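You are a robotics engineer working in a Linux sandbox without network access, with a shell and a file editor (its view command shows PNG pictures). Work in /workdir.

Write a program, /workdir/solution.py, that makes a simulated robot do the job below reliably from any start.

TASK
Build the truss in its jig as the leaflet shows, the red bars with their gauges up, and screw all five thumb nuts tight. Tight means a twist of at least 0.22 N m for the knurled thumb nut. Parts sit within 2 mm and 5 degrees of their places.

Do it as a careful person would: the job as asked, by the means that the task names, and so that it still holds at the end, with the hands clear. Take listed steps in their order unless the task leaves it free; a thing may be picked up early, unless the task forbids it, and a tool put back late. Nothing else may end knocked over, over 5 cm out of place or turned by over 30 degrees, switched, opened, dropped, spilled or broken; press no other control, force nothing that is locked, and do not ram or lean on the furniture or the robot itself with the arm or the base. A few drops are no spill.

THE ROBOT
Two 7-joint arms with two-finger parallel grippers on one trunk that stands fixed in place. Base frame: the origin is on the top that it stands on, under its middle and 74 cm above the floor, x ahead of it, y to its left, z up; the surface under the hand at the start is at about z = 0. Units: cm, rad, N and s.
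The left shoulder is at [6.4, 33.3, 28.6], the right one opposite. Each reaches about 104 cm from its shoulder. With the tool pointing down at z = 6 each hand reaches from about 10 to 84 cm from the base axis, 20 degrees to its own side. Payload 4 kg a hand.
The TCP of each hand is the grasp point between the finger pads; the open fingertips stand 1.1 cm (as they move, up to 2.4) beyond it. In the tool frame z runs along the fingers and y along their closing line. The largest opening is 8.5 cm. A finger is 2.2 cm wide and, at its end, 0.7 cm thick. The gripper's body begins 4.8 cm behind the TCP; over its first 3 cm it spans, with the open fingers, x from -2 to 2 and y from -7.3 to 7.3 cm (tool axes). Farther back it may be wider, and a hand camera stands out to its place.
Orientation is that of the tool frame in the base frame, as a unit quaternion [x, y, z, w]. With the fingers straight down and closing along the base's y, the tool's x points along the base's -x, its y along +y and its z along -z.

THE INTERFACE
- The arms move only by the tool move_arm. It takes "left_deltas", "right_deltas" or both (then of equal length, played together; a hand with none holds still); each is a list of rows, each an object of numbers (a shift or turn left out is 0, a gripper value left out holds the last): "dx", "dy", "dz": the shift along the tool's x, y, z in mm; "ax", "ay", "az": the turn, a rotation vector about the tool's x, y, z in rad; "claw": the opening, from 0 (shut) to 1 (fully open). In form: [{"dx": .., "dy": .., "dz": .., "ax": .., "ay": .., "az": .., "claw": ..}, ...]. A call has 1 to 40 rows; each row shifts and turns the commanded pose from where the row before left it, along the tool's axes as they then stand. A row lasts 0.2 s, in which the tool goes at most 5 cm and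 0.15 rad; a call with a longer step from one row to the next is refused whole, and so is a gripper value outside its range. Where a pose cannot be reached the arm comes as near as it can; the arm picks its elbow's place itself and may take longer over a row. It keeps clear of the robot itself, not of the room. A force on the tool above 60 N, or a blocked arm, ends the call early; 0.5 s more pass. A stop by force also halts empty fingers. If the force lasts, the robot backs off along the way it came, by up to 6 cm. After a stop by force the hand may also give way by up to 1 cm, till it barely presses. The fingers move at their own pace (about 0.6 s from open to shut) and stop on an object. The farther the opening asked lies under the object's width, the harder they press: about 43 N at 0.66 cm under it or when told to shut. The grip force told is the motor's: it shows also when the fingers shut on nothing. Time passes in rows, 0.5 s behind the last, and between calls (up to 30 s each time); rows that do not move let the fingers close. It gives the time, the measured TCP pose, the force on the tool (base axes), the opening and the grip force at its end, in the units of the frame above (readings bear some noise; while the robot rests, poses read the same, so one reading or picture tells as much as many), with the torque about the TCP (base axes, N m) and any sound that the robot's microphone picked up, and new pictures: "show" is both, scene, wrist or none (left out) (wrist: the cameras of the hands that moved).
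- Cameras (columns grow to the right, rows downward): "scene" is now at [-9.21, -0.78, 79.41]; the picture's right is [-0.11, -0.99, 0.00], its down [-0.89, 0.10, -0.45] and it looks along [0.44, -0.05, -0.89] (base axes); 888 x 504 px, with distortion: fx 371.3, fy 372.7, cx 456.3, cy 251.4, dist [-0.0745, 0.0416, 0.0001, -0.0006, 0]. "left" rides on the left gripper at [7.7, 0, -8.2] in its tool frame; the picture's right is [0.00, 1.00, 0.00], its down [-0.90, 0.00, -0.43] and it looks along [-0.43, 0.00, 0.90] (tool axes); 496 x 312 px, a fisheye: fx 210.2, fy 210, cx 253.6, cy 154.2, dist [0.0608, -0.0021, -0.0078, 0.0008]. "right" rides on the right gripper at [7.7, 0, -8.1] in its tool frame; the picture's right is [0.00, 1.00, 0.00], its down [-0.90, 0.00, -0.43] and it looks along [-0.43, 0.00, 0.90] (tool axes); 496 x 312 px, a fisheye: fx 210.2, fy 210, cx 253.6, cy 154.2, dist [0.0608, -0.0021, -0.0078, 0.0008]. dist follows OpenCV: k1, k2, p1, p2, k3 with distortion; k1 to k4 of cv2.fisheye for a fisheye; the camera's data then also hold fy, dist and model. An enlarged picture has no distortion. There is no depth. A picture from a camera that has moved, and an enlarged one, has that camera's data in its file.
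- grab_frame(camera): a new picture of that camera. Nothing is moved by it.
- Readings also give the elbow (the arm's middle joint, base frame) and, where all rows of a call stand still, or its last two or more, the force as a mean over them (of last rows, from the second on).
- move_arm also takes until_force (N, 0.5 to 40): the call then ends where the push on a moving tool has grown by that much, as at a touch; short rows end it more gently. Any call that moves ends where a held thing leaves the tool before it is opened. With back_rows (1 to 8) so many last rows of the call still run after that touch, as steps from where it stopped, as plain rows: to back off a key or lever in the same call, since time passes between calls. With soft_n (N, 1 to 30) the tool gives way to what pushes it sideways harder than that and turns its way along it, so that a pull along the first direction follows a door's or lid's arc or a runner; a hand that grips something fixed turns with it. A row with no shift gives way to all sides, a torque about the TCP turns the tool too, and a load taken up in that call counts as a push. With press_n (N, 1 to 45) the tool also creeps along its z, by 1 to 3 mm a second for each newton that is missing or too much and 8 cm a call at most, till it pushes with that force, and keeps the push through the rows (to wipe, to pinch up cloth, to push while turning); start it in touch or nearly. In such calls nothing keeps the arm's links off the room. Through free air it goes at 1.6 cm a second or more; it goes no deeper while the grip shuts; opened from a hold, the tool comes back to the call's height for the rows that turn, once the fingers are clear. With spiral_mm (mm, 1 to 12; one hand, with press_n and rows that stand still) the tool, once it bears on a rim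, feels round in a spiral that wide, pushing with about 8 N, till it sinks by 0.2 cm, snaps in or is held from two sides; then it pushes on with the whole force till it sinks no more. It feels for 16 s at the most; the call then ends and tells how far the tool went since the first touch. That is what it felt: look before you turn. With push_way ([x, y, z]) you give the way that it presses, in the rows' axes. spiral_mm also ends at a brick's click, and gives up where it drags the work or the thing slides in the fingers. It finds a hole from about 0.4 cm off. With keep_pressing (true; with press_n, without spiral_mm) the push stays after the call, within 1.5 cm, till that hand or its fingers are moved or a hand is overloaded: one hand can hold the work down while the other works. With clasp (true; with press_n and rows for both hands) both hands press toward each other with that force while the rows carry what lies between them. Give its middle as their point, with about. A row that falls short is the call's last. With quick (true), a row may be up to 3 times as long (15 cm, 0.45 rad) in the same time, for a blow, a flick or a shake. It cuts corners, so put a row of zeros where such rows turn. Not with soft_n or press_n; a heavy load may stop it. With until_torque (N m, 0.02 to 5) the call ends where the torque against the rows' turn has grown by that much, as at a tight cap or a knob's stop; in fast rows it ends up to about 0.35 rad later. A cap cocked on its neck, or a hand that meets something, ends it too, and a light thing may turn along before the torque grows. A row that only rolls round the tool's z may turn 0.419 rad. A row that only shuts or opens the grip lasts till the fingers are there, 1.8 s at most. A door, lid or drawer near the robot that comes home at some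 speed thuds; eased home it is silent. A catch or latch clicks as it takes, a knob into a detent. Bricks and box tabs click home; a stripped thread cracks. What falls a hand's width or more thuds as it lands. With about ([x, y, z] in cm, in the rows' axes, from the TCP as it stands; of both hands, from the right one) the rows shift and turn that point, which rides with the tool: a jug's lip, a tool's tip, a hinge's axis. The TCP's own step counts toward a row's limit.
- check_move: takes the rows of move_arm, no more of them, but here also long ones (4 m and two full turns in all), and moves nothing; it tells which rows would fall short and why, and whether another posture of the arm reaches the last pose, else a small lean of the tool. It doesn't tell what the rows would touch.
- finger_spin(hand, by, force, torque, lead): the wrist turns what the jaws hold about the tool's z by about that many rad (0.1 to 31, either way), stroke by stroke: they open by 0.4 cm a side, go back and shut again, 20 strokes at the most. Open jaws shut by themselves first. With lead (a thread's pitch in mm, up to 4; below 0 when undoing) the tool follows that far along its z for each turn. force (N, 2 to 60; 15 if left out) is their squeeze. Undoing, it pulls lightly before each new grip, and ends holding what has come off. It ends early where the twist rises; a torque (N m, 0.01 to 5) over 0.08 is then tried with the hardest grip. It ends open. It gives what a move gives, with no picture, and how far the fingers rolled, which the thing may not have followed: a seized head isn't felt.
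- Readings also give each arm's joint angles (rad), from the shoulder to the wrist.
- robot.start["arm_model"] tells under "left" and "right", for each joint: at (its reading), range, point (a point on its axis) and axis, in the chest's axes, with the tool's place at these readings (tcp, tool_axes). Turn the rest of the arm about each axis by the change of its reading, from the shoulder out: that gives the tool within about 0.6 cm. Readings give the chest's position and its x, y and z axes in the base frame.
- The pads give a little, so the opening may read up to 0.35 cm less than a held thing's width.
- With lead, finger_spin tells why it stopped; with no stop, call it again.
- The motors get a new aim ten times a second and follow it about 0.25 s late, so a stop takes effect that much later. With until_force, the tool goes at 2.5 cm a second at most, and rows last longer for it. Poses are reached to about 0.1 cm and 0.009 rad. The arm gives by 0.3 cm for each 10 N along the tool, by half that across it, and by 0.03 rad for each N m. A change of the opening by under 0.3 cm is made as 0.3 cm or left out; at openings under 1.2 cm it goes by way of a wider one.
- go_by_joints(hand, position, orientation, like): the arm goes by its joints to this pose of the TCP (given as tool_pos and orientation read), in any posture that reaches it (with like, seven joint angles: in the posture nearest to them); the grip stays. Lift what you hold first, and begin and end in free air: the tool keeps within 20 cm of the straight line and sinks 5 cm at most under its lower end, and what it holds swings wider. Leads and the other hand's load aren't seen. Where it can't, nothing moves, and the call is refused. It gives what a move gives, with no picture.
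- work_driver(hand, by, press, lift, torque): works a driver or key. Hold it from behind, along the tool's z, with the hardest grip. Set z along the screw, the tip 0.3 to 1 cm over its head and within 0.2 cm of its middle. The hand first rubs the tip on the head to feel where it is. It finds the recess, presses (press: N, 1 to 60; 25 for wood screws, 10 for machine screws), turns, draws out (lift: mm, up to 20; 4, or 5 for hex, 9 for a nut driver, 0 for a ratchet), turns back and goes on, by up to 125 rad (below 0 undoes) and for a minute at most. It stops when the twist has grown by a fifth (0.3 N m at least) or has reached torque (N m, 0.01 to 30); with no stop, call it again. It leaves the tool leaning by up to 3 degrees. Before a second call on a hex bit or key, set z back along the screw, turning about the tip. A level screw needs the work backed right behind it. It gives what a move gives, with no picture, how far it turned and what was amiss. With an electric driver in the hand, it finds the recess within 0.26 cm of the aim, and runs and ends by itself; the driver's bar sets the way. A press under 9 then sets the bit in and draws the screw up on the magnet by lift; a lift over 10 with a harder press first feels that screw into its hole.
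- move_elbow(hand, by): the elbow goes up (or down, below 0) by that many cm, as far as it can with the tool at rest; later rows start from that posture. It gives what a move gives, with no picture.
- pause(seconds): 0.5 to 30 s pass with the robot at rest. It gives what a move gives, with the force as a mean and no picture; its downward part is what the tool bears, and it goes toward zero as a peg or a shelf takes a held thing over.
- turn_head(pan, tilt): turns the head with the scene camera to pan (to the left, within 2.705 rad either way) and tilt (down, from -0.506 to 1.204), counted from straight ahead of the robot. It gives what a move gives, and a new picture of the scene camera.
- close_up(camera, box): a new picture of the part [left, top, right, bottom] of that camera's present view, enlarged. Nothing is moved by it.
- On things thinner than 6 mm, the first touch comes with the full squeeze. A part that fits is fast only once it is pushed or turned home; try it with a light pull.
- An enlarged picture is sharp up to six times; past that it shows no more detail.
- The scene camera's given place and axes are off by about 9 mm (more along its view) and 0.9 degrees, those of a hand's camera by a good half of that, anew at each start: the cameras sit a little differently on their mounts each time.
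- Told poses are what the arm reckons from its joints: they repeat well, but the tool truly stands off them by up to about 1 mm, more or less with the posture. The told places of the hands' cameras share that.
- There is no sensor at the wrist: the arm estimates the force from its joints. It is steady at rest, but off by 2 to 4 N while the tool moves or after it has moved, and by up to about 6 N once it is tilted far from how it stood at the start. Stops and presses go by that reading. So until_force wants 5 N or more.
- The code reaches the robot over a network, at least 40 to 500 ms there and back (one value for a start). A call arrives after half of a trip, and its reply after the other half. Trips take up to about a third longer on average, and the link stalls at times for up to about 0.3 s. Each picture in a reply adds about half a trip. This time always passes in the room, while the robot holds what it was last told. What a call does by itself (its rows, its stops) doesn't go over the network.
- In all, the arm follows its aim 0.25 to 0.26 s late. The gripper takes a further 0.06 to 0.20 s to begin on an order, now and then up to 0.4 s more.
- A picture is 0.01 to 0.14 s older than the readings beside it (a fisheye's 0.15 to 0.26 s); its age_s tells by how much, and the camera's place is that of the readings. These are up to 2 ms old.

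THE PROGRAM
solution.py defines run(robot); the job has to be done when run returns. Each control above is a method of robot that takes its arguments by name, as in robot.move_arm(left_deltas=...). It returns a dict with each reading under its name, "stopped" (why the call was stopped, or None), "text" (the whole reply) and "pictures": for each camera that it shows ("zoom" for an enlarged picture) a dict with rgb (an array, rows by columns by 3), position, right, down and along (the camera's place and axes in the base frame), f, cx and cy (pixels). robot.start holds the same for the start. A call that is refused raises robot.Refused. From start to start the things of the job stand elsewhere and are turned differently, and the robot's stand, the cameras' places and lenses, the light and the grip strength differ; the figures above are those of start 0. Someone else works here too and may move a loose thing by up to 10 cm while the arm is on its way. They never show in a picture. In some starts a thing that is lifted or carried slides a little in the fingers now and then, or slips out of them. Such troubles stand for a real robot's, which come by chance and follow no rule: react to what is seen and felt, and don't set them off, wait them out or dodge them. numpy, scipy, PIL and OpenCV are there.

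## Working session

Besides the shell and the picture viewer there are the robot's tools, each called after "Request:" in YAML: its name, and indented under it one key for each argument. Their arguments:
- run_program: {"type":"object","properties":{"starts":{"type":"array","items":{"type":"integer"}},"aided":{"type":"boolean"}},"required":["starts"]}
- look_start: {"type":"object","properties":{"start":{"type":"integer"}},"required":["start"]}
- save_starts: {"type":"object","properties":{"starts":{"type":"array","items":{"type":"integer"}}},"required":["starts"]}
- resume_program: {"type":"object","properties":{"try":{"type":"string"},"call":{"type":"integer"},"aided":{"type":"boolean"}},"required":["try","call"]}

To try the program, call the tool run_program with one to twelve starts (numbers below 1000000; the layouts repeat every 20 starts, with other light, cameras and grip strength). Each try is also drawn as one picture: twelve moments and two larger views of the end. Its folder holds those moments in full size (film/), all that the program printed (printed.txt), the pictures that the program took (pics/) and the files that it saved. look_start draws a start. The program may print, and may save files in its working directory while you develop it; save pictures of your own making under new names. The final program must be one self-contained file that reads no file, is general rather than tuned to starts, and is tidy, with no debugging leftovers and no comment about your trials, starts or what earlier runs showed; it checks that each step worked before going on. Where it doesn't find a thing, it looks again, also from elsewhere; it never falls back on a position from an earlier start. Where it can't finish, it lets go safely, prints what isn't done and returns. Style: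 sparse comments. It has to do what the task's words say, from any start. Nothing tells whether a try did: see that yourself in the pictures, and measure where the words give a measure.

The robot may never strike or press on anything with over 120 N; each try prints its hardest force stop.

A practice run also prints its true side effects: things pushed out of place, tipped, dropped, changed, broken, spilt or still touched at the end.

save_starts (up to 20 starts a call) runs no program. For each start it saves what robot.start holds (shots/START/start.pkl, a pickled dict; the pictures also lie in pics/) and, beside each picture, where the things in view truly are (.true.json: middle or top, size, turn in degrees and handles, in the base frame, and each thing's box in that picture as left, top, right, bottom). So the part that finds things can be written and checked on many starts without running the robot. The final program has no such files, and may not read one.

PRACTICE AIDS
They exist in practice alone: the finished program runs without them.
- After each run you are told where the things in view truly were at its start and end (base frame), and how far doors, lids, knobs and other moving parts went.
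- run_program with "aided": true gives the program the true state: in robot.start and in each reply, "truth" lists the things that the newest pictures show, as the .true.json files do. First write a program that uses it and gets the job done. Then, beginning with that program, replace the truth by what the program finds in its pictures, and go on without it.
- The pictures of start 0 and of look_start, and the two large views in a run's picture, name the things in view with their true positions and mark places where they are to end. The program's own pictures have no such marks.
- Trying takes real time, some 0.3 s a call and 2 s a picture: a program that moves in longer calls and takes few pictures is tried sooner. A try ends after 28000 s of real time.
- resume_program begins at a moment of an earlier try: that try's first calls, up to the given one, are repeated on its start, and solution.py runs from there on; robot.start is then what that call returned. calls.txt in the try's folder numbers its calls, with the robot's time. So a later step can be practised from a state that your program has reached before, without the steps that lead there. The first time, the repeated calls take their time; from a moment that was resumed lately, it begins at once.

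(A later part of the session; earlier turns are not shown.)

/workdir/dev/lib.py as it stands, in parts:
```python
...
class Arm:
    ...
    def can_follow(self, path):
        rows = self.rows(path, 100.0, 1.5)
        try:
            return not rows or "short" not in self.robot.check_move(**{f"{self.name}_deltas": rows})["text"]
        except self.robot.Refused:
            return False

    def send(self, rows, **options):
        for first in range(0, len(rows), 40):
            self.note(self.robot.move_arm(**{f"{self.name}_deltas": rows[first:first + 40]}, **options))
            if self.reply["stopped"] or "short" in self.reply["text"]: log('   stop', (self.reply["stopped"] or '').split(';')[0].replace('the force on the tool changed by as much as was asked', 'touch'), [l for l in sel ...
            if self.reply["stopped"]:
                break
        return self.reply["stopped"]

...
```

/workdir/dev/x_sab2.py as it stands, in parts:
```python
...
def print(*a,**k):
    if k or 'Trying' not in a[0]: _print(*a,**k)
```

Request:
run_program:
  starts: [312,313,314,315,316,317,318,319,321,323,326,330]

```text
start 312: the program ran to its end; ended at 1706 s after 632 calls; force stops 0; side effects: none; picture: runs/028_start312/film.png
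truly, at the start (base frame, cm): truss jig middle [40.8, 11.2, 1.3], turned -92.0 degrees; gusset plate middle [42.6, 43.4, 2.2], turned -89.0 degrees; gusset plate middle [42.8, 35.0, 2.2], turned -89.0 degrees; gusset plate middle [34.1, 43.3, 2.2], turned -89.0 degrees; gusset plate middle [35.1, 36.0, 2.2], turned 159.0 degrees; gusset plate middle [25.6, 43.2, 2.2], turned -89.0 degrees; chord bar middle [42.5, -14.3, 2.1], turned 0.0 degrees; chord bar middle [42.5, -24.5, 2.1], turned 0.0 degrees; chord bar middle [42.5, -31.3, 2.1], turned 0.0 degrees; plain bar middle [42.5, -21.1, 2.1], turned 0.0 degrees; plain bar middle [42.5, -34.7, 2.1], turned 0.0 degrees; gauged bar middle [42.5, -17.7, 2.1], turned 0.0 degrees; gauged bar middle [42.5, -27.9, 2.1], turned 0.0 degrees; load hanger middle [25.9, 34.8, 1.9], turned -89.0 degrees; knurled thumb nut middle [31.5, -16.0, 1.6], turned -90.0 degrees; knurled thumb nut middle [32.8, -24.2, 1.6], turned -104.0 degrees
truly, at the end (base frame, cm): truss jig middle [40.8, 11.2, 1.3], turned -92.0 degrees; gusset plate middle [47.9, 17.4, 2.8], turned -155.0 degrees; gusset plate middle [36.9, 24.3, 2.8], turned -154.0 degrees; gusset plate middle [35.9, -1.6, 2.8], turned -155.0 degrees; gusset plate middle [36.4, 11.3, 2.8], turned 146.0 degrees; gusset plate middle [47.4, 4.4, 2.8], turned 145.0 degrees; chord bar middle [36.7, 17.8, 2.9], turned 88.0 degrees; chord bar middle [36.2, 4.9, 2.9], turned 89.0 degrees; chord bar middle [47.6, 11.0, 2.9], turned 89.0 degrees; plain bar middle [42.2, 14.4, 2.9], turned 29.0 degrees; plain bar middle [41.7, 1.4, 2.9], turned 29.0 degrees; gauged bar middle [42.4, 20.9, 2.9], turned -32.0 degrees; gauged bar middle [41.9, 7.9, 2.9], turned -31.0 degrees; load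 hanger middle [33.2, 11.5, 2.9], turned -93.0 degrees; knurled thumb nut middle [36.9, 24.3, 4.0], turned -54.0 degrees; knurled thumb nut middle [35.9, -1.6, 4.0], turned -56.0 degrees
The truss is built and its five nuts are tight.

start 313: the program ran to its end; ended at 1712 s after 541 calls; force stops 0; side effects: none; picture: runs/028_start313/film.png
truly, at the start (base frame, cm): truss jig middle [28.3, 0.8, 1.3], turned -161.0 degrees; gusset plate middle [42.5, 40.6, 2.2], turned 87.0 degrees; gusset plate middle [43.4, 33.1, 2.2], turned 13.0 degrees; gusset plate middle [34.6, 37.4, 2.2], turned -86.0 degrees; gusset plate middle [35.2, 29.0, 2.2], turned -86.0 degrees; gusset plate middle [25.2, 39.9, 2.2], turned -107.0 degrees; chord bar middle [42.9, -20.6, 2.1], turned -2.0 degrees; chord bar middle [42.5, -30.8, 2.1], turned -2.0 degrees; chord bar middle [42.3, -37.6, 2.1], turned -2.0 degrees; plain bar middle [42.6, -27.4, 2.1], turned -2.0 degrees; plain bar middle [42.2, -41.0, 2.1], turned -2.0 degrees; gauged bar middle [42.8, -24.0, 2.1], turned -2.0 degrees; gauged bar middle [42.4, -34.2, 2.1], turned -2.0 degrees; load hanger middle [26.8, 28.5, 1.9], turned -86.0 degrees; knurled thumb nut middle [27.4, -20.1, 1.6], turned 170.0 degrees; knurled thumb nut middle [31.5, -30.5, 1.6], turned -92.0 degrees
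truly, at the end (base frame, cm): truss jig middle [28.3, 0.8, 1.3], turned -161.0 degrees; gusset plate middle [24.4, -7.8, 2.8], turned 16.0 degrees; gusset plate middle [26.9, 5.0, 2.8], turned 16.0 degrees; gusset plate middle [14.6, 0.8, 2.8], turned -164.0 degrees; gusset plate middle [39.2, 9.2, 2.8], turned -103.0 degrees; gusset plate middle [36.7, -3.6, 2.8], turned 76.0 degrees; chord bar middle [33.0, 7.1, 2.9], turned 20.0 degrees; chord bar middle [20.7, 2.9, 2.9], turned 20.0 degrees; chord bar middle [30.5, -5.6, 2.9], turned 20.0 degrees; plain bar middle [31.8, 0.7, 2.9], turned 140.0 degrees; plain bar middle [19.5, -3.5, 2.9], turned 139.0 degrees; gauged bar middle [37.9, 2.8, 2.9], turned 80.0 degrees; gauged bar middle [25.6, -1.4, 2.9], turned 80.0 degrees; load hanger middle [25.9, 8.1, 2.9], turned 17.0 degrees; knurled thumb nut middle [39.2, 9.2, 4.0], turned -178.0 degrees; knurled thumb nut middle [14.6, 0.8, 4.0], turned -24.0 degrees
Trying again: the right arm stopped: stopped in row 5 (right hand): the held thing left the tool; the commanded pose is now the measured one.
The truss is built and its five nuts are tight.

start 314: the program ran to its end; ended at 1687 s after 565 calls; force stops 0; side effects: none; picture: runs/028_start314/film.png
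truly, at the start (base frame, cm): truss jig middle [26.5, 13.8, 1.3], turned -87.0 degrees; gusset plate middle [37.6, 49.8, 2.2], turned -86.0 degrees; gusset plate middle [38.2, 41.4, 2.2], turned -86.0 degrees; gusset plate middle [29.1, 49.2, 2.2], turned -86.0 degrees; gusset plate middle [29.7, 40.8, 2.2], turned -86.0 degrees; gusset plate middle [20.7, 48.7, 2.2], turned -86.0 degrees; chord bar middle [37.1, -9.8, 2.1], turned 2.0 degrees; chord bar middle [37.4, -19.9, 2.1], turned 2.0 degrees; chord bar middle [37.7, -26.7, 2.1], turned 2.0 degrees; plain bar middle [37.3, -16.6, 2.1], turned 2.0 degrees; plain bar middle [37.8, -30.1, 2.1], turned 2.0 degrees; gauged bar middle [37.2, -13.2, 2.1], turned 2.0 degrees; gauged bar middle [37.5, -23.3, 2.1], turned 2.0 degrees; load hanger middle [21.4, 40.3, 1.9], turned -86.0 degrees; knurled thumb nut middle [22.2, -8.8, 1.6], turned 19.0 degrees; knurled thumb nut middle [26.3, -19.0, 1.6], turned -142.0 degrees
truly, at the end (base frame, cm): truss jig middle [26.5, 13.8, 1.3], turned -87.0 degrees; gusset plate middle [33.0, 20.6, 2.8], turned -150.0 degrees; gusset plate middle [22.1, 13.6, 2.8], turned -89.0 degrees; gusset plate middle [22.7, 0.6, 2.8], turned 91.0 degrees; gusset plate middle [21.5, 26.6, 2.8], turned -90.0 degrees; gusset plate middle [33.7, 7.6, 2.8], turned 90.0 degrees; chord bar middle [21.8, 20.1, 2.9], turned 94.0 degrees; chord bar middle [22.4, 7.1, 2.9], turned 93.0 degrees; chord bar middle [33.3, 14.2, 2.9], turned 94.0 degrees; plain bar middle [27.6, 17.1, 2.9], turned 33.0 degrees; plain bar middle [28.2, 4.1, 2.9], turned 33.0 degrees; gauged bar middle [27.2, 23.6, 2.9], turned 154.0 degrees; gauged bar middle [27.9, 10.6, 2.9], turned 153.0 degrees; load hanger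 middle [18.9, 13.5, 2.9], turned -87.0 degrees; knurled thumb nut middle [21.5, 26.6, 4.0], turned 14.0 degrees; knurled thumb nut middle [22.7, 0.6, 4.0], turned -138.0 degrees
Trying again: the left arm stopped: stopped in row 11 (left hand): the held thing left the tool; the commanded pose is now the measured one.
The truss is built and its five nuts are tight.

start 315: the program ran to its end; ended at 1706 s after 589 calls; force stops 0; side effects: none; picture: runs/028_start315/film.png
truly, at the start (base frame, cm): truss jig middle [23.7, 8.4, 1.3], turned 91.0 degrees; gusset plate middle [38.0, 41.9, 2.2], turned -125.0 degrees; gusset plate middle [37.7, 32.1, 2.2], turned -166.0 degrees; gusset plate middle [26.8, 44.5, 2.2], turned 8.0 degrees; gusset plate middle [30.0, 34.3, 2.2], turned -90.0 degrees; gusset plate middle [19.7, 48.2, 1.9], turned -175.0 degrees; chord bar middle [37.5, -14.3, 2.1], turned 0.0 degrees; chord bar middle [37.5, -24.5, 2.1], turned 0.0 degrees; chord bar middle [37.5, -31.3, 2.1], turned 0.0 degrees; plain bar middle [37.5, -21.1, 2.1], turned 0.0 degrees; plain bar middle [37.5, -34.7, 2.1], turned 0.0 degrees; gauged bar middle [37.5, -17.7, 2.1], turned 0.0 degrees; gauged bar middle [37.5, -27.9, 2.1], turned 0.0 degrees; load hanger middle [21.7, 34.3, 1.9], turned -90.0 degrees; knurled thumb nut middle [27.9, -14.7, 1.6], turned -87.0 degrees; knurled thumb nut middle [26.5, -24.5, 1.6], turned -90.0 degrees
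truly, at the end (base frame, cm): truss jig middle [23.7, 8.4, 1.3], turned 91.0 degrees; gusset plate middle [27.8, 21.5, 2.8], turned 89.0 degrees; gusset plate middle [28.4, -4.5, 2.8], turned 149.0 degrees; gusset plate middle [17.0, 1.7, 2.8], turned 29.0 degrees; gusset plate middle [28.1, 8.5, 2.8], turned 149.0 degrees; gusset plate middle [16.7, 14.7, 2.8], turned 149.0 degrees; chord bar middle [28.3, 2.0, 2.9], turned 92.0 degrees; chord bar middle [28.0, 15.0, 2.9], turned 92.0 degrees; chord bar middle [16.9, 8.2, 2.9], turned 92.0 degrees; plain bar middle [22.5, 5.1, 2.9], turned 32.0 degrees; plain bar middle [22.2, 18.1, 2.9], turned 32.0 degrees; gauged bar middle [22.7, -1.4, 2.9], turned 152.0 degrees; gauged bar middle [22.4, 11.6, 2.9], turned 152.0 degrees; load hanger middle [31.4, 8.5, 2.9], turned 90.0 degrees; knurled thumb nut middle [28.4, -4.5, 4.0], turned -72.0 degrees; knurled thumb nut middle [28.1, 8.5, 4.0], turned -56.0 degrees
Trying again: the left arm stopped: stopped in row 4 (left hand): the held thing left the tool; the commanded pose is now the measured one.
Trying again: the left arm stopped: stopped in row 8 (left hand): the held thing left the tool; the commanded pose is now the measured one.
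The truss is built and its five nuts are tight.

start 316: the program ran to its end; ended at 1552 s after 543 calls; force stops 0; side effects: none; picture: runs/028_start316/film.png
truly, at the start (base frame, cm): truss jig middle [25.9, 13.1, 1.3], turned 93.0 degrees; gusset plate middle [38.5, 48.2, 2.2], turned -87.0 degrees; gusset plate middle [39.0, 39.8, 2.2], turned -87.0 degrees; gusset plate middle [30.0, 47.7, 2.2], turned -87.0 degrees; gusset plate middle [28.7, 39.7, 2.2], turned -176.0 degrees; gusset plate middle [19.7, 47.9, 2.2], turned 131.0 degrees; chord bar middle [37.5, -9.3, 2.1], turned 0.0 degrees; chord bar middle [37.5, -19.5, 2.1], turned 0.0 degrees; chord bar middle [37.5, -26.3, 2.1], turned 0.0 degrees; plain bar middle [37.5, -16.1, 2.1], turned 0.0 degrees; plain bar middle [37.5, -29.7, 2.1], turned 0.0 degrees; gauged bar middle [37.5, -12.7, 2.1], turned 0.0 degrees; gauged bar middle [37.5, -22.9, 2.1], turned 0.0 degrees; load hanger middle [22.1, 38.8, 1.9], turned -87.0 degrees; knurled thumb nut middle [24.2, -12.1, 1.6], turned 30.0 degrees; knurled thumb nut middle [23.6, -19.5, 1.6], turned -27.0 degrees
truly, at the end (base frame, cm): truss jig middle [25.9, 13.1, 1.3], turned 93.0 degrees; gusset plate middle [19.4, 6.2, 2.8], turned 151.0 degrees; gusset plate middle [30.3, 13.4, 2.8], turned -29.0 degrees; gusset plate middle [29.5, 26.3, 2.8], turned -29.0 degrees; gusset plate middle [31.1, 0.4, 2.8], turned 31.0 degrees; gusset plate middle [18.7, 19.2, 2.8], turned 31.0 degrees; chord bar middle [30.7, 6.9, 2.9], turned -86.0 degrees; chord bar middle [29.9, 19.8, 2.9], turned 94.0 degrees; chord bar middle [19.1, 12.7, 2.9], turned 94.0 degrees; plain bar middle [24.9, 9.8, 2.9], turned 34.0 degrees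; plain bar middle [24.1, 22.7, 2.9], turned 34.0 degrees; gauged bar middle [25.3, 3.3, 2.9], turned -26.0 degrees; gauged bar middle [24.5, 16.2, 2.9], turned 154.0 degrees; load hanger middle [33.5, 13.5, 2.9], turned 93.0 degrees; knurled thumb nut middle [31.1, 0.4, 4.0], turned 32.0 degrees; knurled thumb nut middle [29.5, 26.3, 4.0], turned 91.0 degrees
The truss is built and its five nuts are tight.

start 317: the program ran to its end; ended at 1612 s after 581 calls; force stops 0; side effects: none; picture: runs/028_start317/film.png
truly, at the start (base frame, cm): truss jig middle [25.8, 5.4, 1.3], turned 4.0 degrees; gusset plate middle [37.4, 45.2, 2.2], turned -86.0 degrees; gusset plate middle [37.9, 36.9, 2.2], turned -86.0 degrees; gusset plate middle [30.2, 47.1, 2.2], turned 42.0 degrees; gusset plate middle [29.4, 36.3, 2.2], turned -86.0 degrees; gusset plate middle [18.0, 46.6, 2.2], turned 39.0 degrees; chord bar middle [37.5, -14.3, 2.1], turned 0.0 degrees; chord bar middle [37.5, -24.5, 2.1], turned 0.0 degrees; chord bar middle [37.5, -31.3, 2.1], turned 0.0 degrees; plain bar middle [37.5, -21.1, 2.1], turned 0.0 degrees; plain bar middle [37.5, -34.7, 2.1], turned 0.0 degrees; gauged bar middle [37.5, -17.7, 2.1], turned 0.0 degrees; gauged bar middle [37.5, -27.9, 2.1], turned 0.0 degrees; load hanger middle [21.1, 35.8, 1.9], turned -86.0 degrees; knurled thumb nut middle [26.5, -16.0, 1.6], turned -90.0 degrees; knurled thumb nut middle [26.5, -24.5, 1.6], turned -90.0 degrees
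truly, at the end (base frame, cm): truss jig middle [25.8, 5.4, 1.3], turned 4.0 degrees; gusset plate middle [39.1, 1.9, 2.8], turned -179.0 degrees; gusset plate middle [26.1, 1.0, 2.8], turned -178.0 degrees; gusset plate middle [18.9, 11.8, 2.8], turned 2.0 degrees; gusset plate middle [13.2, 0.1, 2.8], turned -118.0 degrees; gusset plate middle [31.8, 12.7, 2.8], turned 61.0 degrees; chord bar middle [19.6, 0.5, 2.9], turned 4.0 degrees; chord bar middle [32.6, 1.4, 2.9], turned 5.0 degrees; chord bar middle [25.4, 12.2, 2.9], turned 5.0 degrees; plain bar middle [22.5, 6.4, 2.9], turned 125.0 degrees; plain bar middle [35.5, 7.3, 2.9], turned 125.0 degrees; gauged bar middle [16.0, 5.9, 2.9], turned 65.0 degrees; gauged bar middle [29.0, 6.8, 2.9], turned 65.0 degrees; load hanger middle [26.3, -2.3, 2.9], turned 4.0 degrees; knurled thumb nut middle [13.2, 0.1, 4.0], turned -67.0 degrees; knurled thumb nut middle [39.1, 1.9, 4.0], turned -58.0 degrees
Trying again: the left arm stopped: stopped in row 19 (left hand): the held thing left the tool; the commanded pose is now the measured one.
The truss is built and its five nuts are tight.

start 318: the program ran to its end; ended at 1540 s after 539 calls; force stops 0; side effects: none; picture: runs/028_start318/film.png
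truly, at the start (base frame, cm): truss jig middle [36.0, 13.5, 1.3], turned -90.0 degrees; gusset plate middle [43.5, 47.7, 2.2], turned -90.0 degrees; gusset plate middle [43.5, 39.3, 2.2], turned -90.0 degrees; gusset plate middle [34.5, 50.8, 2.2], turned -140.0 degrees; gusset plate middle [35.0, 39.3, 2.2], turned -90.0 degrees; gusset plate middle [26.5, 47.7, 2.2], turned -90.0 degrees; chord bar middle [42.5, -9.3, 2.1], turned 0.0 degrees; chord bar middle [42.5, -19.5, 2.1], turned 0.0 degrees; chord bar middle [42.5, -26.3, 2.1], turned 0.0 degrees; plain bar middle [42.5, -16.1, 2.1], turned 0.0 degrees; plain bar middle [42.5, -29.7, 2.1], turned 0.0 degrees; gauged bar middle [42.5, -12.7, 2.1], turned 0.0 degrees; gauged bar middle [42.5, -22.9, 2.1], turned 0.0 degrees; load hanger middle [26.7, 39.3, 1.9], turned -90.0 degrees; knurled thumb nut middle [32.8, -8.1, 1.6], turned -110.0 degrees; knurled thumb nut middle [27.1, -18.1, 1.6], turned -13.0 degrees
truly, at the end (base frame, cm): truss jig middle [36.0, 13.5, 1.3], turned -90.0 degrees; gusset plate middle [42.9, 20.0, 2.8], turned 148.0 degrees; gusset plate middle [31.6, 13.5, 2.8], turned 148.0 degrees; gusset plate middle [42.9, 7.0, 2.8], turned 87.0 degrees; gusset plate middle [31.6, 26.5, 2.8], turned -152.0 degrees; gusset plate middle [31.6, 0.5, 2.8], turned -152.0 degrees; chord bar middle [31.6, 20.0, 2.9], turned 91.0 degrees; chord bar middle [31.6, 7.0, 2.9], turned 91.0 degrees; chord bar middle [42.8, 13.5, 2.9], turned 91.0 degrees; plain bar middle [37.2, 16.7, 2.9], turned 30.0 degrees; plain bar middle [37.2, 3.7, 2.9], turned 31.0 degrees; gauged bar middle [37.3, 23.2, 2.9], turned -29.0 degrees; gauged bar middle [37.2, 10.2, 2.9], turned -29.0 degrees; load hanger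 middle [28.3, 13.6, 2.9], turned -91.0 degrees; knurled thumb nut middle [31.6, 26.5, 4.0], turned -62.0 degrees; knurled thumb nut middle [31.6, 0.5, 4.0], turned 19.0 degrees
Trying again: the fingers did not close on a thumb nut.
The truss is built and its five nuts are tight.

start 319: the program ran to its end; ended at 1656 s after 569 calls; force stops 0; side effects: none; picture: runs/028_start319/film.png
truly, at the start (base frame, cm): truss jig middle [31.0, 8.5, 1.3], turned -90.0 degrees; gusset plate middle [38.5, 42.7, 2.2], turned -90.0 degrees; gusset plate middle [38.5, 34.3, 2.2], turned -90.0 degrees; gusset plate middle [31.8, 39.2, 2.2], turned -175.0 degrees; gusset plate middle [30.2, 32.2, 2.2], turned -117.0 degrees; gusset plate middle [18.6, 48.0, 1.9], turned 177.0 degrees; chord bar middle [37.5, -14.3, 2.1], turned 0.0 degrees; chord bar middle [37.5, -24.5, 2.1], turned 0.0 degrees; chord bar middle [37.5, -31.3, 2.1], turned 0.0 degrees; plain bar middle [37.5, -21.1, 2.1], turned 0.0 degrees; plain bar middle [37.5, -34.7, 2.1], turned 0.0 degrees; gauged bar middle [37.5, -17.7, 2.1], turned 0.0 degrees; gauged bar middle [37.5, -27.9, 2.1], turned 0.0 degrees; load hanger middle [21.7, 34.3, 1.9], turned -90.0 degrees; knurled thumb nut middle [26.5, -16.0, 1.6], turned -90.0 degrees; knurled thumb nut middle [27.6, -22.2, 1.6], turned 95.0 degrees
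truly, at the end (base frame, cm): truss jig middle [31.0, 8.5, 1.3], turned -90.0 degrees; gusset plate middle [37.9, 15.0, 2.8], turned -152.0 degrees; gusset plate middle [26.6, 8.5, 2.8], turned -152.0 degrees; gusset plate middle [26.6, -4.5, 2.8], turned 88.0 degrees; gusset plate middle [26.6, 21.5, 2.8], turned -92.0 degrees; gusset plate middle [37.9, 2.0, 2.8], turned 87.0 degrees; chord bar middle [26.6, 15.0, 2.9], turned 91.0 degrees; chord bar middle [26.6, 2.0, 2.9], turned 91.0 degrees; chord bar middle [37.8, 8.5, 2.9], turned 91.0 degrees; plain bar middle [32.2, 11.8, 2.9], turned 30.0 degrees; plain bar middle [32.2, -1.2, 2.9], turned 31.0 degrees; gauged bar middle [32.2, 18.2, 2.9], turned 151.0 degrees; gauged bar middle [32.2, 5.2, 2.9], turned -29.0 degrees; load hanger middle [23.3, 8.5, 2.9], turned -90.0 degrees; knurled thumb nut middle [26.6, 21.5, 4.0], turned -48.0 degrees; knurled thumb nut middle [26.6, -4.5, 4.0], turned 100.0 degrees
Trying again: the left arm stopped: stopped in row 5 (left hand): the held thing left the tool; the commanded pose is now the measured one.
The truss is built and its five nuts are tight.

start 321: the program ran to its end; ended at 1729 s after 564 calls; force stops 0; side effects: none; picture: runs/028_start321/film.png
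truly, at the start (base frame, cm): truss jig middle [29.9, 10.8, 1.3], turned 19.0 degrees; gusset plate middle [43.7, 48.3, 2.2], turned -92.0 degrees; gusset plate middle [43.2, 37.4, 2.2], turned 87.0 degrees; gusset plate middle [36.4, 51.9, 2.2], turned -15.0 degrees; gusset plate middle [35.0, 42.8, 2.2], turned 26.0 degrees; gusset plate middle [24.4, 49.7, 2.2], turned -114.0 degrees; chord bar middle [42.5, -9.3, 2.1], turned 0.0 degrees; chord bar middle [42.5, -19.5, 2.1], turned 0.0 degrees; chord bar middle [42.5, -26.3, 2.1], turned 0.0 degrees; plain bar middle [42.5, -16.1, 2.1], turned 0.0 degrees; plain bar middle [42.5, -29.7, 2.1], turned 0.0 degrees; gauged bar middle [42.5, -12.7, 2.1], turned 0.0 degrees; gauged bar middle [42.5, -22.9, 2.1], turned 0.0 degrees; load hanger middle [26.6, 40.5, 1.9], turned -92.0 degrees; knurled thumb nut middle [31.1, -16.5, 1.6], turned 36.0 degrees; knurled thumb nut middle [29.9, -25.4, 1.6], turned -69.0 degrees
truly, at the end (base frame, cm): truss jig middle [29.9, 10.8, 1.3], turned 19.0 degrees; gusset plate middle [43.6, 10.9, 2.8], turned -163.0 degrees; gusset plate middle [19.1, 2.4, 2.8], turned 17.0 degrees; gusset plate middle [33.8, 19.4, 2.8], turned -103.0 degrees; gusset plate middle [31.3, 6.6, 2.8], turned -43.0 degrees; gusset plate middle [21.5, 15.2, 2.8], turned -163.0 degrees; chord bar middle [25.2, 4.5, 2.9], turned 20.0 degrees; chord bar middle [37.5, 8.8, 2.9], turned 20.0 degrees; chord bar middle [27.7, 17.3, 2.9], turned 20.0 degrees; plain bar middle [26.4, 10.9, 2.9], turned 140.0 degrees; plain bar middle [38.7, 15.2, 2.9], turned 140.0 degrees; gauged bar middle [20.3, 8.8, 2.9], turned 80.0 degrees; gauged bar middle [32.6, 13.0, 2.9], turned 79.0 degrees; load hanger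 middle [32.4, 3.6, 2.9], turned 20.0 degrees; knurled thumb nut middle [19.1, 2.4, 4.0], turned 15.0 degrees; knurled thumb nut middle [43.6, 10.9, 4.0], turned -23.0 degrees
The truss is built and its five nuts are tight.

start 323: the program ran to its end; ended at 1738 s after 584 calls; force stops 0; side effects: none; picture: runs/028_start323/film.png
truly, at the start (base frame, cm): truss jig middle [31.0, 3.5, 1.3], turned -90.0 degrees; gusset plate middle [38.6, 38.9, 2.2], turned -92.0 degrees; gusset plate middle [38.4, 30.5, 2.2], turned -92.0 degrees; gusset plate middle [30.2, 39.2, 2.2], turned -92.0 degrees; gusset plate middle [29.9, 30.8, 2.2], turned -92.0 degrees; gusset plate middle [19.6, 39.7, 2.2], turned 20.0 degrees; chord bar middle [37.5, -19.3, 2.1], turned 0.0 degrees; chord bar middle [37.5, -29.5, 2.1], turned 0.0 degrees; chord bar middle [37.5, -36.3, 2.1], turned 0.0 degrees; plain bar middle [37.5, -26.1, 2.1], turned 0.0 degrees; plain bar middle [37.5, -39.7, 2.1], turned 0.0 degrees; gauged bar middle [37.5, -22.7, 2.1], turned 0.0 degrees; gauged bar middle [37.5, -32.9, 2.1], turned 0.0 degrees; load hanger middle [21.5, 31.1, 1.9], turned -92.0 degrees; knurled thumb nut middle [25.1, -17.2, 1.6], turned -78.0 degrees; knurled thumb nut middle [26.2, -24.0, 1.6], turned 108.0 degrees
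truly, at the end (base frame, cm): truss jig middle [31.0, 3.5, 1.3], turned -90.0 degrees; gusset plate middle [37.9, -3.0, 2.8], turned 147.0 degrees; gusset plate middle [26.6, 3.5, 2.8], turned -92.0 degrees; gusset plate middle [26.6, -9.5, 2.8], turned 148.0 degrees; gusset plate middle [26.6, 16.5, 2.8], turned -92.0 degrees; gusset plate middle [37.9, 10.0, 2.8], turned -33.0 degrees; chord bar middle [26.6, 10.0, 2.9], turned 91.0 degrees; chord bar middle [26.6, -3.0, 2.9], turned 90.0 degrees; chord bar middle [37.9, 3.5, 2.9], turned 91.0 degrees; plain bar middle [32.3, 6.7, 2.9], turned 31.0 degrees; plain bar middle [32.2, -6.2, 2.9], turned 31.0 degrees; gauged bar middle [32.3, 13.2, 2.9], turned 151.0 degrees; gauged bar middle [32.2, 0.2, 2.9], turned -29.0 degrees; load hanger middle [23.4, 3.6, 2.9], turned -92.0 degrees; knurled thumb nut middle [26.6, 16.5, 4.0], turned -58.0 degrees; knurled thumb nut middle [26.6, 3.5, 4.0], turned 130.0 degrees
Trying again: the fingers did not close on a gusset plate.
The truss is built and its five nuts are tight.

start 326: the program ran to its end; ended at 1544 s after 544 calls; force stops 0; side effects: none; picture: runs/028_start326/film.png
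truly, at the start (base frame, cm): truss jig middle [27.5, 9.7, 1.3], turned 162.0 degrees; gusset plate middle [37.2, 41.6, 2.2], turned 65.0 degrees; gusset plate middle [38.5, 34.3, 2.2], turned -90.0 degrees; gusset plate middle [29.2, 46.3, 2.2], turned -124.0 degrees; gusset plate middle [28.9, 31.4, 2.2], turned -80.0 degrees; gusset plate middle [21.5, 42.7, 2.2], turned -90.0 degrees; chord bar middle [37.5, -14.3, 2.1], turned 0.0 degrees; chord bar middle [37.5, -24.5, 2.1], turned 0.0 degrees; chord bar middle [37.5, -31.3, 2.1], turned 0.0 degrees; plain bar middle [37.5, -21.1, 2.1], turned 0.0 degrees; plain bar middle [37.5, -34.7, 2.1], turned 0.0 degrees; gauged bar middle [37.5, -17.7, 2.1], turned 0.0 degrees; gauged bar middle [37.5, -27.9, 2.1], turned 0.0 degrees; load hanger middle [21.7, 34.3, 1.9], turned -90.0 degrees; knurled thumb nut middle [24.5, -12.7, 1.6], turned 115.0 degrees; knurled thumb nut middle [26.5, -24.5, 1.6], turned -90.0 degrees
truly, at the end (base frame, cm): truss jig middle [27.5, 9.7, 1.3], turned 162.0 degrees; gusset plate middle [16.4, 17.8, 2.8], turned -140.0 degrees; gusset plate middle [28.8, 13.9, 2.8], turned -140.0 degrees; gusset plate middle [19.2, 5.1, 2.8], turned 100.0 degrees; gusset plate middle [41.2, 10.0, 2.8], turned -80.0 degrees; gusset plate middle [31.6, 1.2, 2.8], turned -140.0 degrees; chord bar middle [35.0, 11.9, 2.9], turned -17.0 degrees; chord bar middle [22.6, 15.9, 2.9], turned -17.0 degrees; chord bar middle [25.5, 3.2, 2.9], turned -17.0 degrees; plain bar middle [30.2, 7.5, 2.9], turned 103.0 degrees; plain bar middle [17.8, 11.5, 2.9], turned 103.0 degrees; gauged bar middle [36.4, 5.6, 2.9], turned 43.0 degrees; gauged bar middle [24.0, 9.5, 2.9], turned 43.0 degrees; load hanger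 middle [29.9, 17.0, 2.9], turned 162.0 degrees; knurled thumb nut middle [41.2, 10.0, 4.0], turned 83.0 degrees; knurled thumb nut middle [31.6, 1.2, 4.0], turned -72.0 degrees
Trying again: the left arm stopped: stopped in row 5 (left hand): the held thing left the tool; the commanded pose is now the measured one.
The truss is built and its five nuts are tight.

start 330: the program ran to its end; ended at 2283 s after 630 calls; force stops 0; side effects: none; picture: runs/028_start330/film.png
truly, at the start (base frame, cm): truss jig middle [29.0, 10.9, 1.3], turned 8.0 degrees; gusset plate middle [38.5, 42.7, 2.2], turned -90.0 degrees; gusset plate middle [36.3, 29.0, 1.9], turned -2.0 degrees; gusset plate middle [30.1, 43.6, 2.2], turned -36.0 degrees; gusset plate middle [30.0, 34.3, 2.2], turned -90.0 degrees; gusset plate middle [21.5, 42.7, 2.2], turned -90.0 degrees; chord bar middle [37.5, -14.3, 2.1], turned 0.0 degrees; chord bar middle [37.5, -24.5, 2.1], turned 0.0 degrees; chord bar middle [37.5, -31.3, 2.1], turned 0.0 degrees; plain bar middle [37.5, -21.1, 2.1], turned 0.0 degrees; plain bar middle [37.5, -34.7, 2.1], turned 0.0 degrees; gauged bar middle [37.5, -17.7, 2.1], turned 0.0 degrees; gauged bar middle [37.5, -27.9, 2.1], turned 0.0 degrees; load hanger middle [21.7, 34.3, 1.9], turned -90.0 degrees; knurled thumb nut middle [26.5, -16.0, 1.6], turned -90.0 degrees; knurled thumb nut middle [26.5, -24.5, 1.6], turned -90.0 degrees
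truly, at the end (base frame, cm): truss jig middle [29.0, 10.9, 1.3], turned 8.0 degrees; gusset plate middle [21.6, 16.8, 2.8], turned -175.0 degrees; gusset plate middle [16.7, 4.7, 2.8], turned 6.0 degrees; gusset plate middle [42.5, 8.3, 2.8], turned -114.0 degrees; gusset plate middle [29.6, 6.5, 2.8], turned -174.0 degrees; gusset plate middle [34.5, 18.6, 2.8], turned -115.0 degrees; chord bar middle [23.2, 5.6, 2.9], turned 9.0 degrees; chord bar middle [36.1, 7.4, 2.9], turned 9.0 degrees; chord bar middle [28.1, 17.7, 2.9], turned 9.0 degrees; plain bar middle [25.7, 11.7, 2.9], turned 129.0 degrees; plain bar middle [38.5, 13.5, 2.9], turned 128.0 degrees; gauged bar middle [19.2, 10.8, 2.9], turned 69.0 degrees; gauged bar middle [32.1, 12.5, 2.9], turned 69.0 degrees; load hanger middle [30.0, 3.3, 2.9], turned 7.0 degrees; knurled thumb nut middle [16.7, 4.7, 4.0], turned -42.0 degrees; knurled thumb nut middle [29.6, 6.5, 4.0], turned -69.0 degrees
Trying again: the left arm stopped: stopped in row 12 (left hand): the held thing left the tool; the commanded pose is now the measured one.
Trying again: a nut does not come tight.
Trying again: the left arm stopped: stopped in row 6 (left hand): the held thing left the tool; the commanded pose is now the measured one.
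The truss is built and its five nuts are tight.
```

```bash
cd /workdir/runs; ls 028_start330 028_start330/film; grep -n "finger_spin" 028_start330/calls.txt | cut -c1-330; tail -5 028_start330/printed.txt | cut -c1-200
```

```text
028_start330:
calls.txt
film
film.png
pics
printed.txt
solution.py

028_start330/film:
00_0s.png
01_57s.png
02_101s.png
03_170s.png
04_242s.png
05_373s.png
06_517s.png
07_934s.png
08_1178s.png
09_1493s.png
10_1898s.png
11_2283s.png
322:322 591.7 s finger_spin
331:331 666.8 s finger_spin
340:340 708.6 s finger_spin
385:385 858.8 s finger_spin
394:394 933.8 s finger_spin
403:403 1009.5 s finger_spin
413:413 1102.0 s finger_spin
423:423 1177.5 s finger_spin
433:433 1249.8 s finger_spin
445:445 1332.6 s finger_spin
455:455 1416.4 s finger_spin
465:465 1493.3 s finger_spin
505:505 1629.6 s finger_spin
514:514 1703.1 s finger_spin
523:523 1764.7 s finger_spin
561:561 1898.4 s finger_spin
570:570 1973.3 s finger_spin
579:579 2033.3 s finger_spin
606:606 2152.6 s finger_spin
615:615 2228.2 s finger_spin
624:624 2272.9 s finger_spin
Trying again: the left arm stopped: stopped in row 12 (left hand): the held thing left the tool; the commanded pose is now the measured one.
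Trying again: a nut does not come tight.
Trying again: the left arm stopped: stopped in row 6 (left hand): the held thing left the tool; the commanded pose is now the measured one.
The truss is built and its five nuts are tight.
```

View /workdir/runs/028_start330/film.png

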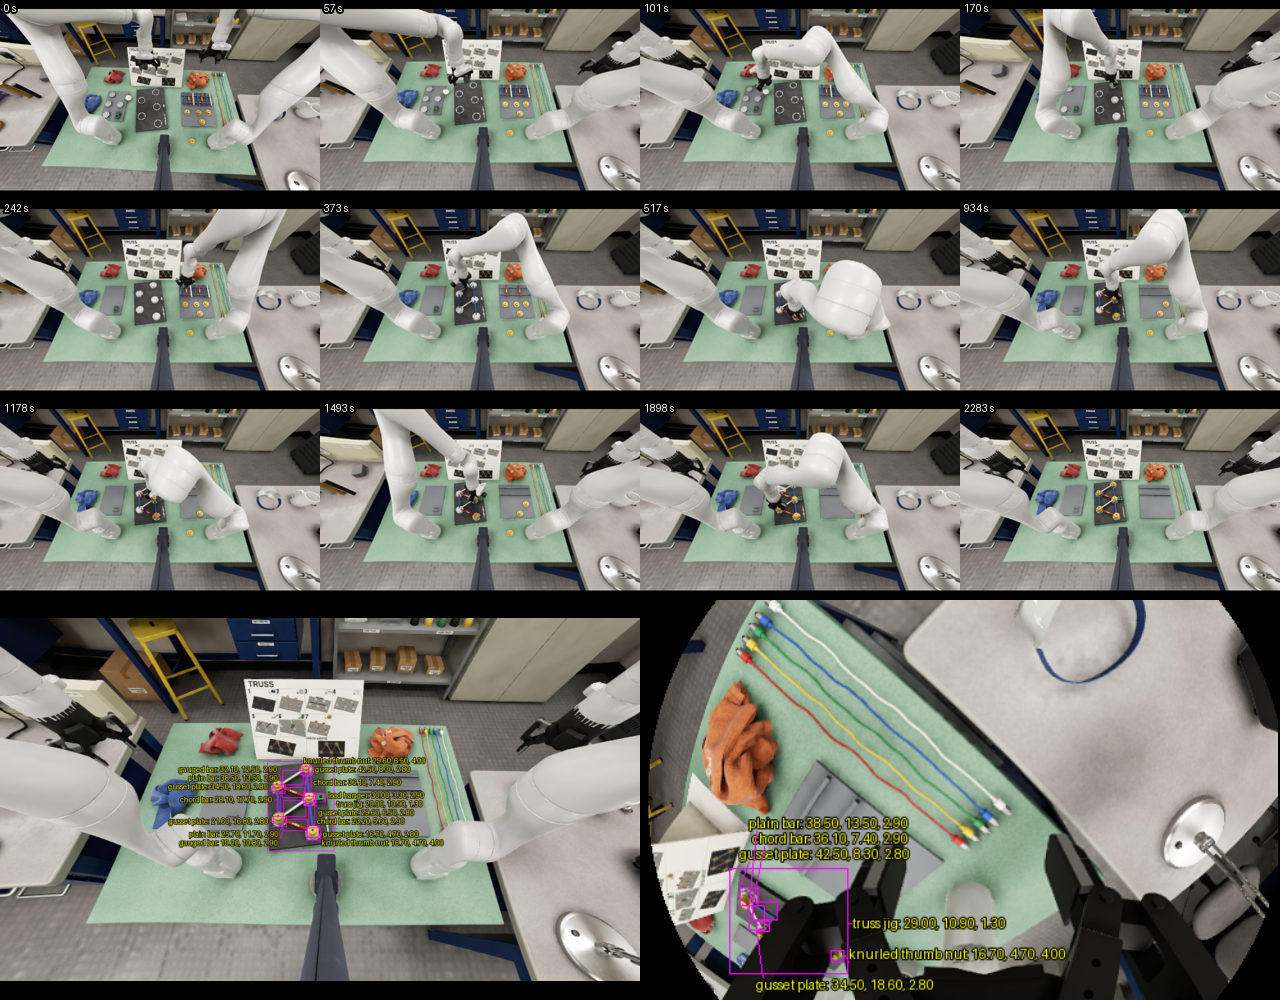

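```bash
cd /workdir/runs; for d in 028_*; do echo "$d spins: $(grep -c finger_spin $d/calls.txt)"; done; sed -n 368,475p 028_start330/calls.txt | awk '{printf "%s:%s ", $1, $4} END{print ""}' | sed 's/move_arm/m/g; s/check_move/c/g'; ls 028_start330/pics | grep png | awk -F_ '{printf "%s ", $1}' | cut -c1-900; echo; grep -c close_up 028_start330/calls.txt; grep -n close_up 028_start330/calls.txt | awk -F: '{n++; if ($1>360 && $1<480) printf "%d->%d ", $1, n}'
```

```text
028_start312 spins: 15
028_start313 spins: 15
028_start314 spins: 15
028_start315 spins: 15
028_start316 spins: 15
028_start317 spins: 15
028_start318 spins: 15
028_start319 spins: 15
028_start321 spins: 15
028_start323 spins: 15
028_start326 spins: 15
028_start330 spins: 21
368:m 369:m 370:m 371:c 372:m 373:close_up 374:m 375:m 376:m 377:m 378:m 379:c 380:m 381:close_up 382:c 383:m 384:m 385:finger_spin 386:m 387:m 388:c 389:m 390:close_up 391:c 392:m 393:m 394:finger_spin 395:m 396:m 397:c 398:m 399:close_up 400:c 401:m 402:m 403:finger_spin 404:m 405:m 406:c 407:m 408:m 409:close_up 410:c 411:m 412:m 413:finger_spin 414:m 415:m 416:c 417:m 418:m 419:close_up 420:c 421:m 422:m 423:finger_spin 424:m 425:m 426:c 427:m 428:m 429:close_up 430:c 431:m 432:m 433:finger_spin 434:m 435:m 436:m 437:close_up 438:close_up 439:c 440:m 441:close_up 442:c 443:m 444:m 445:finger_spin 446:m 447:m 448:c 449:m 450:m 451:close_up 452:c 453:m 454:m 455:finger_spin 456:m 457:m 458:c 459:m 460:m 461:close_up 462:c 463:m 464:m 465:finger_spin 466:m 467:m 468:c 469:m 470:close_up 471:c 472:m 473:close_up 474:m 475:m 
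000 000 000 007 008 013 017 021 025 028 034 038 042 046 049 052 053 054 060 067 076 081 088 098 101 108 117 121 128 137 142 148 157 161 168 177 181 188 197 200 208 217 220 228 236 240 243 249 258 261 268 276 279 286 294 297 304 312 315 319 322 325 328 331 334 337 341 344 350 359 369 379 389 395 403 406 407 412 418 427 437 447 458 469 480 489 490 493 504 515 525 528 536 538 539 542 548 556 566 575 585 588 600 606 614 624 633 643 647 653 661 671 680 690 

110
361->72 362->73 367->74 373->75 381->76 390->77 399->78 409->79 419->80 429->81 437->82 438->83 441->84 451->85 461->86 470->87 473->88 
```

```bash
cd /workdir; python3 - <<'E'
import glob,os,cv2,numpy as np
P=sorted(glob.glob('runs/028_start330/pics/*_zoom.png'),key=lambda p:int(os.path.basename(p).split('_')[0]))
print(len(P))
ims=[]
for n in (75,76,77,78,79,80,81,84,85,86,87):
    im=cv2.imread(P[n-1]); im=cv2.resize(im,(400,int(400*im.shape[0]/im.shape[1])),interpolation=cv2.INTER_AREA)
    cv2.putText(im,str(n),(5,20),0,0.7,(0,0,255),2); ims.append(im)
ims.append(np.zeros_like(ims[0]))
cv2.imwrite('v/a.png',np.vstack([np.hstack(ims[i:i+4]) for i in (0,4,8)]))
E
```

```text
110
```

View /workdir/v/a.png

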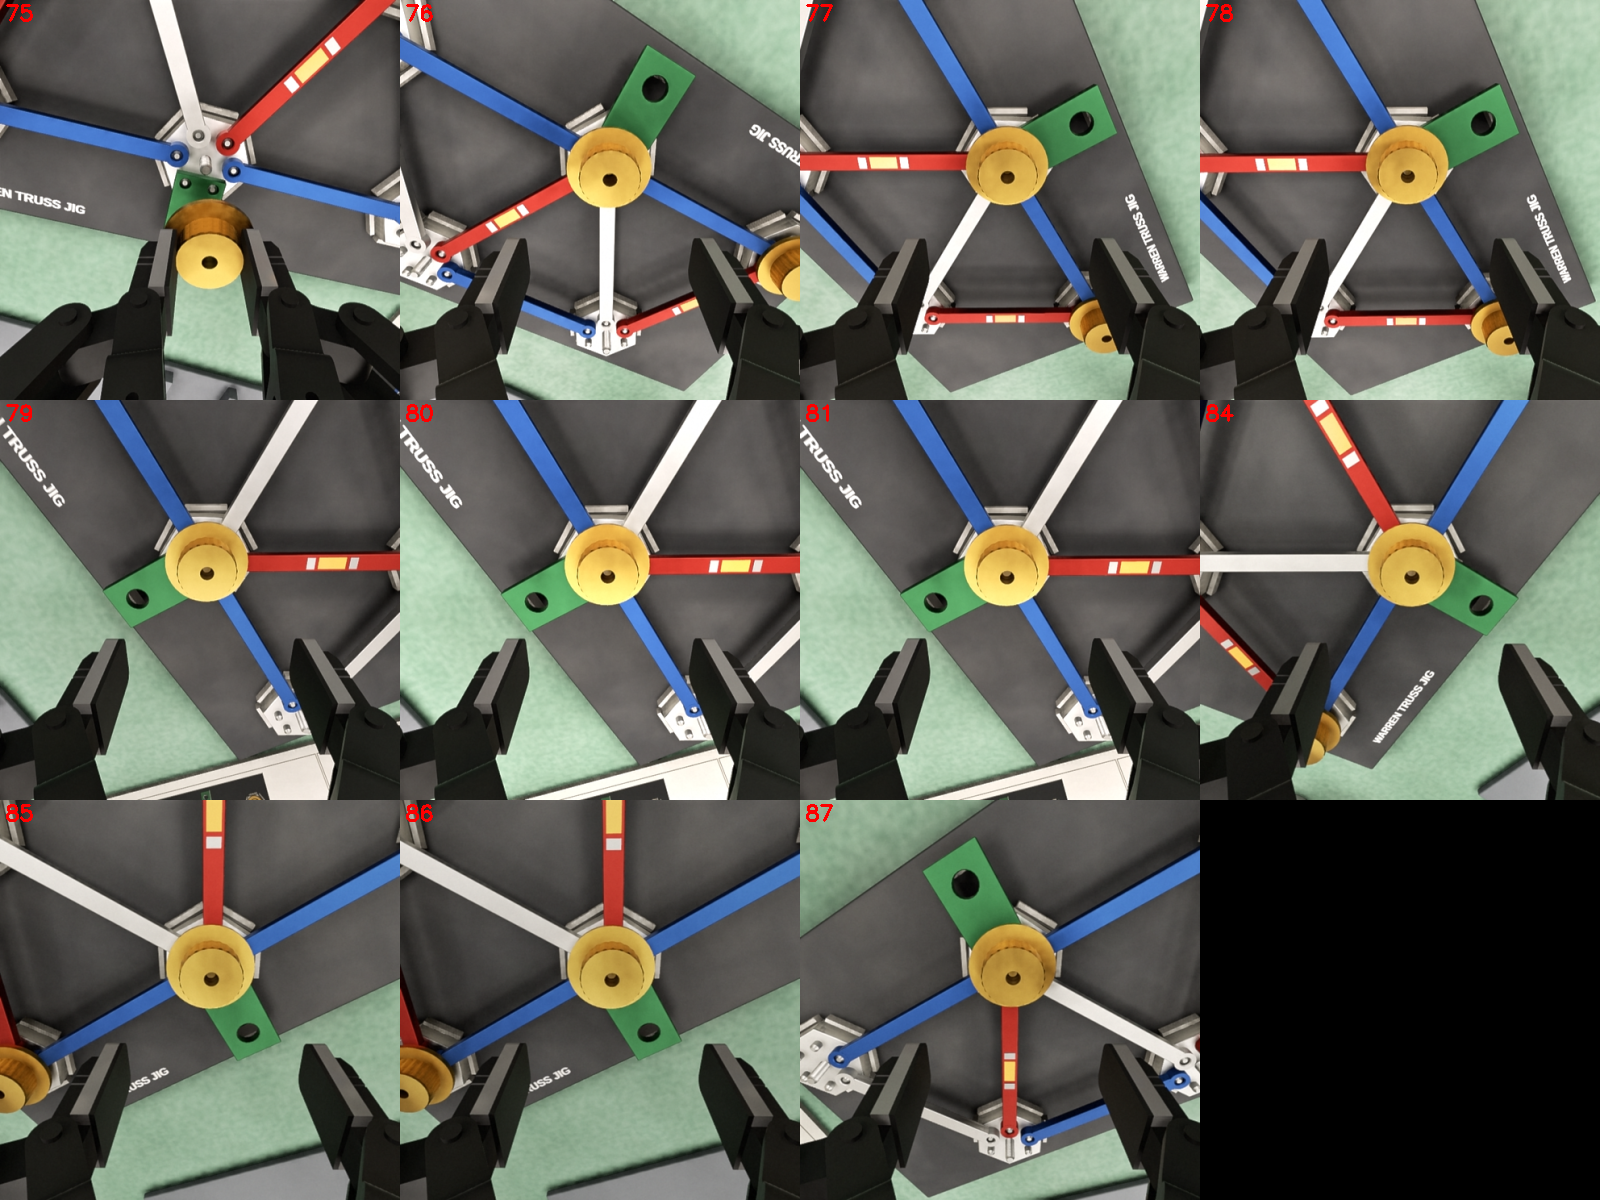

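```bash
cd /workdir; md5sum dev/final_028.py runs/028_start330/solution.py; sed -n '403p;413p' runs/028_start330/calls.txt; cat > solution.py <<'E'
import numpy as np
def show(tag, r, hand):
    skip = ('left_', 'right_', 'chest', 'head')
    print(tag, [l for l in r["text"].splitlines() if not l.startswith(skip)],
          [r[hand + '_' + k] for k in ('tool_pos', 'finger_gap', 'force', 'wrist_torque', 'joint angles')])
def run(robot):
    s = robot.start
    hand = min(('left', 'right'), key=lambda h: s[h + '_tool_pos'][2])
    show('start ' + hand, s, hand)
    for force in (20, 20, 45):
        show(force, robot.finger_spin(hand=hand, by=2 * np.pi, force=force, torque=0.4, lead=1.0), hand)
E
```

```text
f4296a1442067ffc1dc2b574aa1e5b09  dev/final_028.py
f4296a1442067ffc1dc2b574aa1e5b09  runs/028_start330/solution.py
403 1009.5 s finger_spin
413 1102.0 s finger_spin
```

Request:
resume_program:
  try: "028_start330"
  call: 403
  aided: true

```text
start 330: the program ran to its end; ended at 1135 s after 3 calls; force stops 0; side effects: none; picture: runs/029_start330/film.png
truly, at the start (base frame, cm): truss jig middle [29.0, 10.9, 1.3], turned 8.0 degrees; gusset plate middle [38.5, 42.7, 2.2], turned -90.0 degrees; gusset plate middle [36.3, 29.0, 1.9], turned -2.0 degrees; gusset plate middle [30.1, 43.6, 2.2], turned -36.0 degrees; gusset plate middle [30.0, 34.3, 2.2], turned -90.0 degrees; gusset plate middle [21.5, 42.7, 2.2], turned -90.0 degrees; chord bar middle [37.5, -14.3, 2.1], turned 0.0 degrees; chord bar middle [37.5, -24.5, 2.1], turned 0.0 degrees; chord bar middle [37.5, -31.3, 2.1], turned 0.0 degrees; plain bar middle [37.5, -21.1, 2.1], turned 0.0 degrees; plain bar middle [37.5, -34.7, 2.1], turned 0.0 degrees; gauged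 bar middle [37.5, -17.7, 2.1], turned 0.0 degrees; gauged bar middle [37.5, -27.9, 2.1], turned 0.0 degrees; load hanger middle [21.7, 34.3, 1.9], turned -90.0 degrees; knurled thumb nut middle [26.5, -16.0, 1.6], turned -90.0 degrees; knurled thumb nut middle [26.5, -24.5, 1.6], turned -90.0 degrees
truly, at the end (base frame, cm): truss jig middle [29.0, 10.9, 1.3], turned 8.0 degrees; gusset plate middle [21.6, 16.8, 2.8], turned -171.0 degrees; gusset plate middle [16.8, 4.7, 2.8], turned 6.0 degrees; gusset plate middle [42.5, 8.3, 2.8], turned -112.0 degrees; gusset plate middle [29.6, 6.5, 2.8], turned -175.0 degrees; gusset plate middle [34.6, 18.6, 2.8], turned -112.0 degrees; chord bar middle [23.2, 5.6, 2.9], turned 9.0 degrees; chord bar middle [36.1, 7.3, 2.9], turned 8.0 degrees; chord bar middle [28.1, 17.7, 2.9], turned 8.0 degrees; plain bar middle [25.7, 11.7, 2.9], turned 128.0 degrees; plain bar middle [38.5, 13.5, 2.9], turned 128.0 degrees; gauged bar middle [19.3, 10.7, 2.9], turned 68.0 degrees; gauged bar middle [32.1, 12.5, 2.9], turned 68.0 degrees; load hanger middle [30.0, 3.3, 2.9], turned 7.0 degrees; knurled thumb nut middle [16.7, 4.7, 4.0], turned -43.0 degrees; knurled thumb nut middle [29.6, 6.5, 4.0], turned -66.0 degrees
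start right ['clock: 1009.5', 'fingers rolled: 14.661', 'strokes: 5'] [[29.62, 6.51, 6.33], 4.08, [-0.3, 3.9, 1.8], [-0.52, 0.02, -0.11], [1.539, 0.789, 0.803, 1.808, -0.73, 0.866, -3.063]]
20 ['clock: 1050.8', 'fingers rolled: 4.468', 'strokes: 4', 'stopped: the twist at the wrist rose to the torque asked for'] [[29.61, 6.6, 6.44], 4.04, [-0.1, 0.4, 1.1], [0.14, -0.03, -0.02], [1.337, 0.702, 0.469, 1.794, -0.445, 0.754, -2.058]]
20 ['clock: 1096.7', 'fingers rolled: 6.283', 'strokes: 5'] [[29.62, 6.52, 6.48], 4.24, [1.7, 1.8, 0.8], [-0.15, 0.17, -0.02], [1.326, 0.696, 0.457, 1.801, -0.44, 0.744, -2.044]]
45 ['clock: 1134.7', 'fingers rolled: 6.283', 'strokes: 3'] [[29.53, 6.52, 6.55], 4.24, [2.4, 3.5, 1.2], [-0.31, 0.37, -0.06], [1.321, 0.691, 0.449, 1.805, -0.44, 0.742, -2.042]]
```

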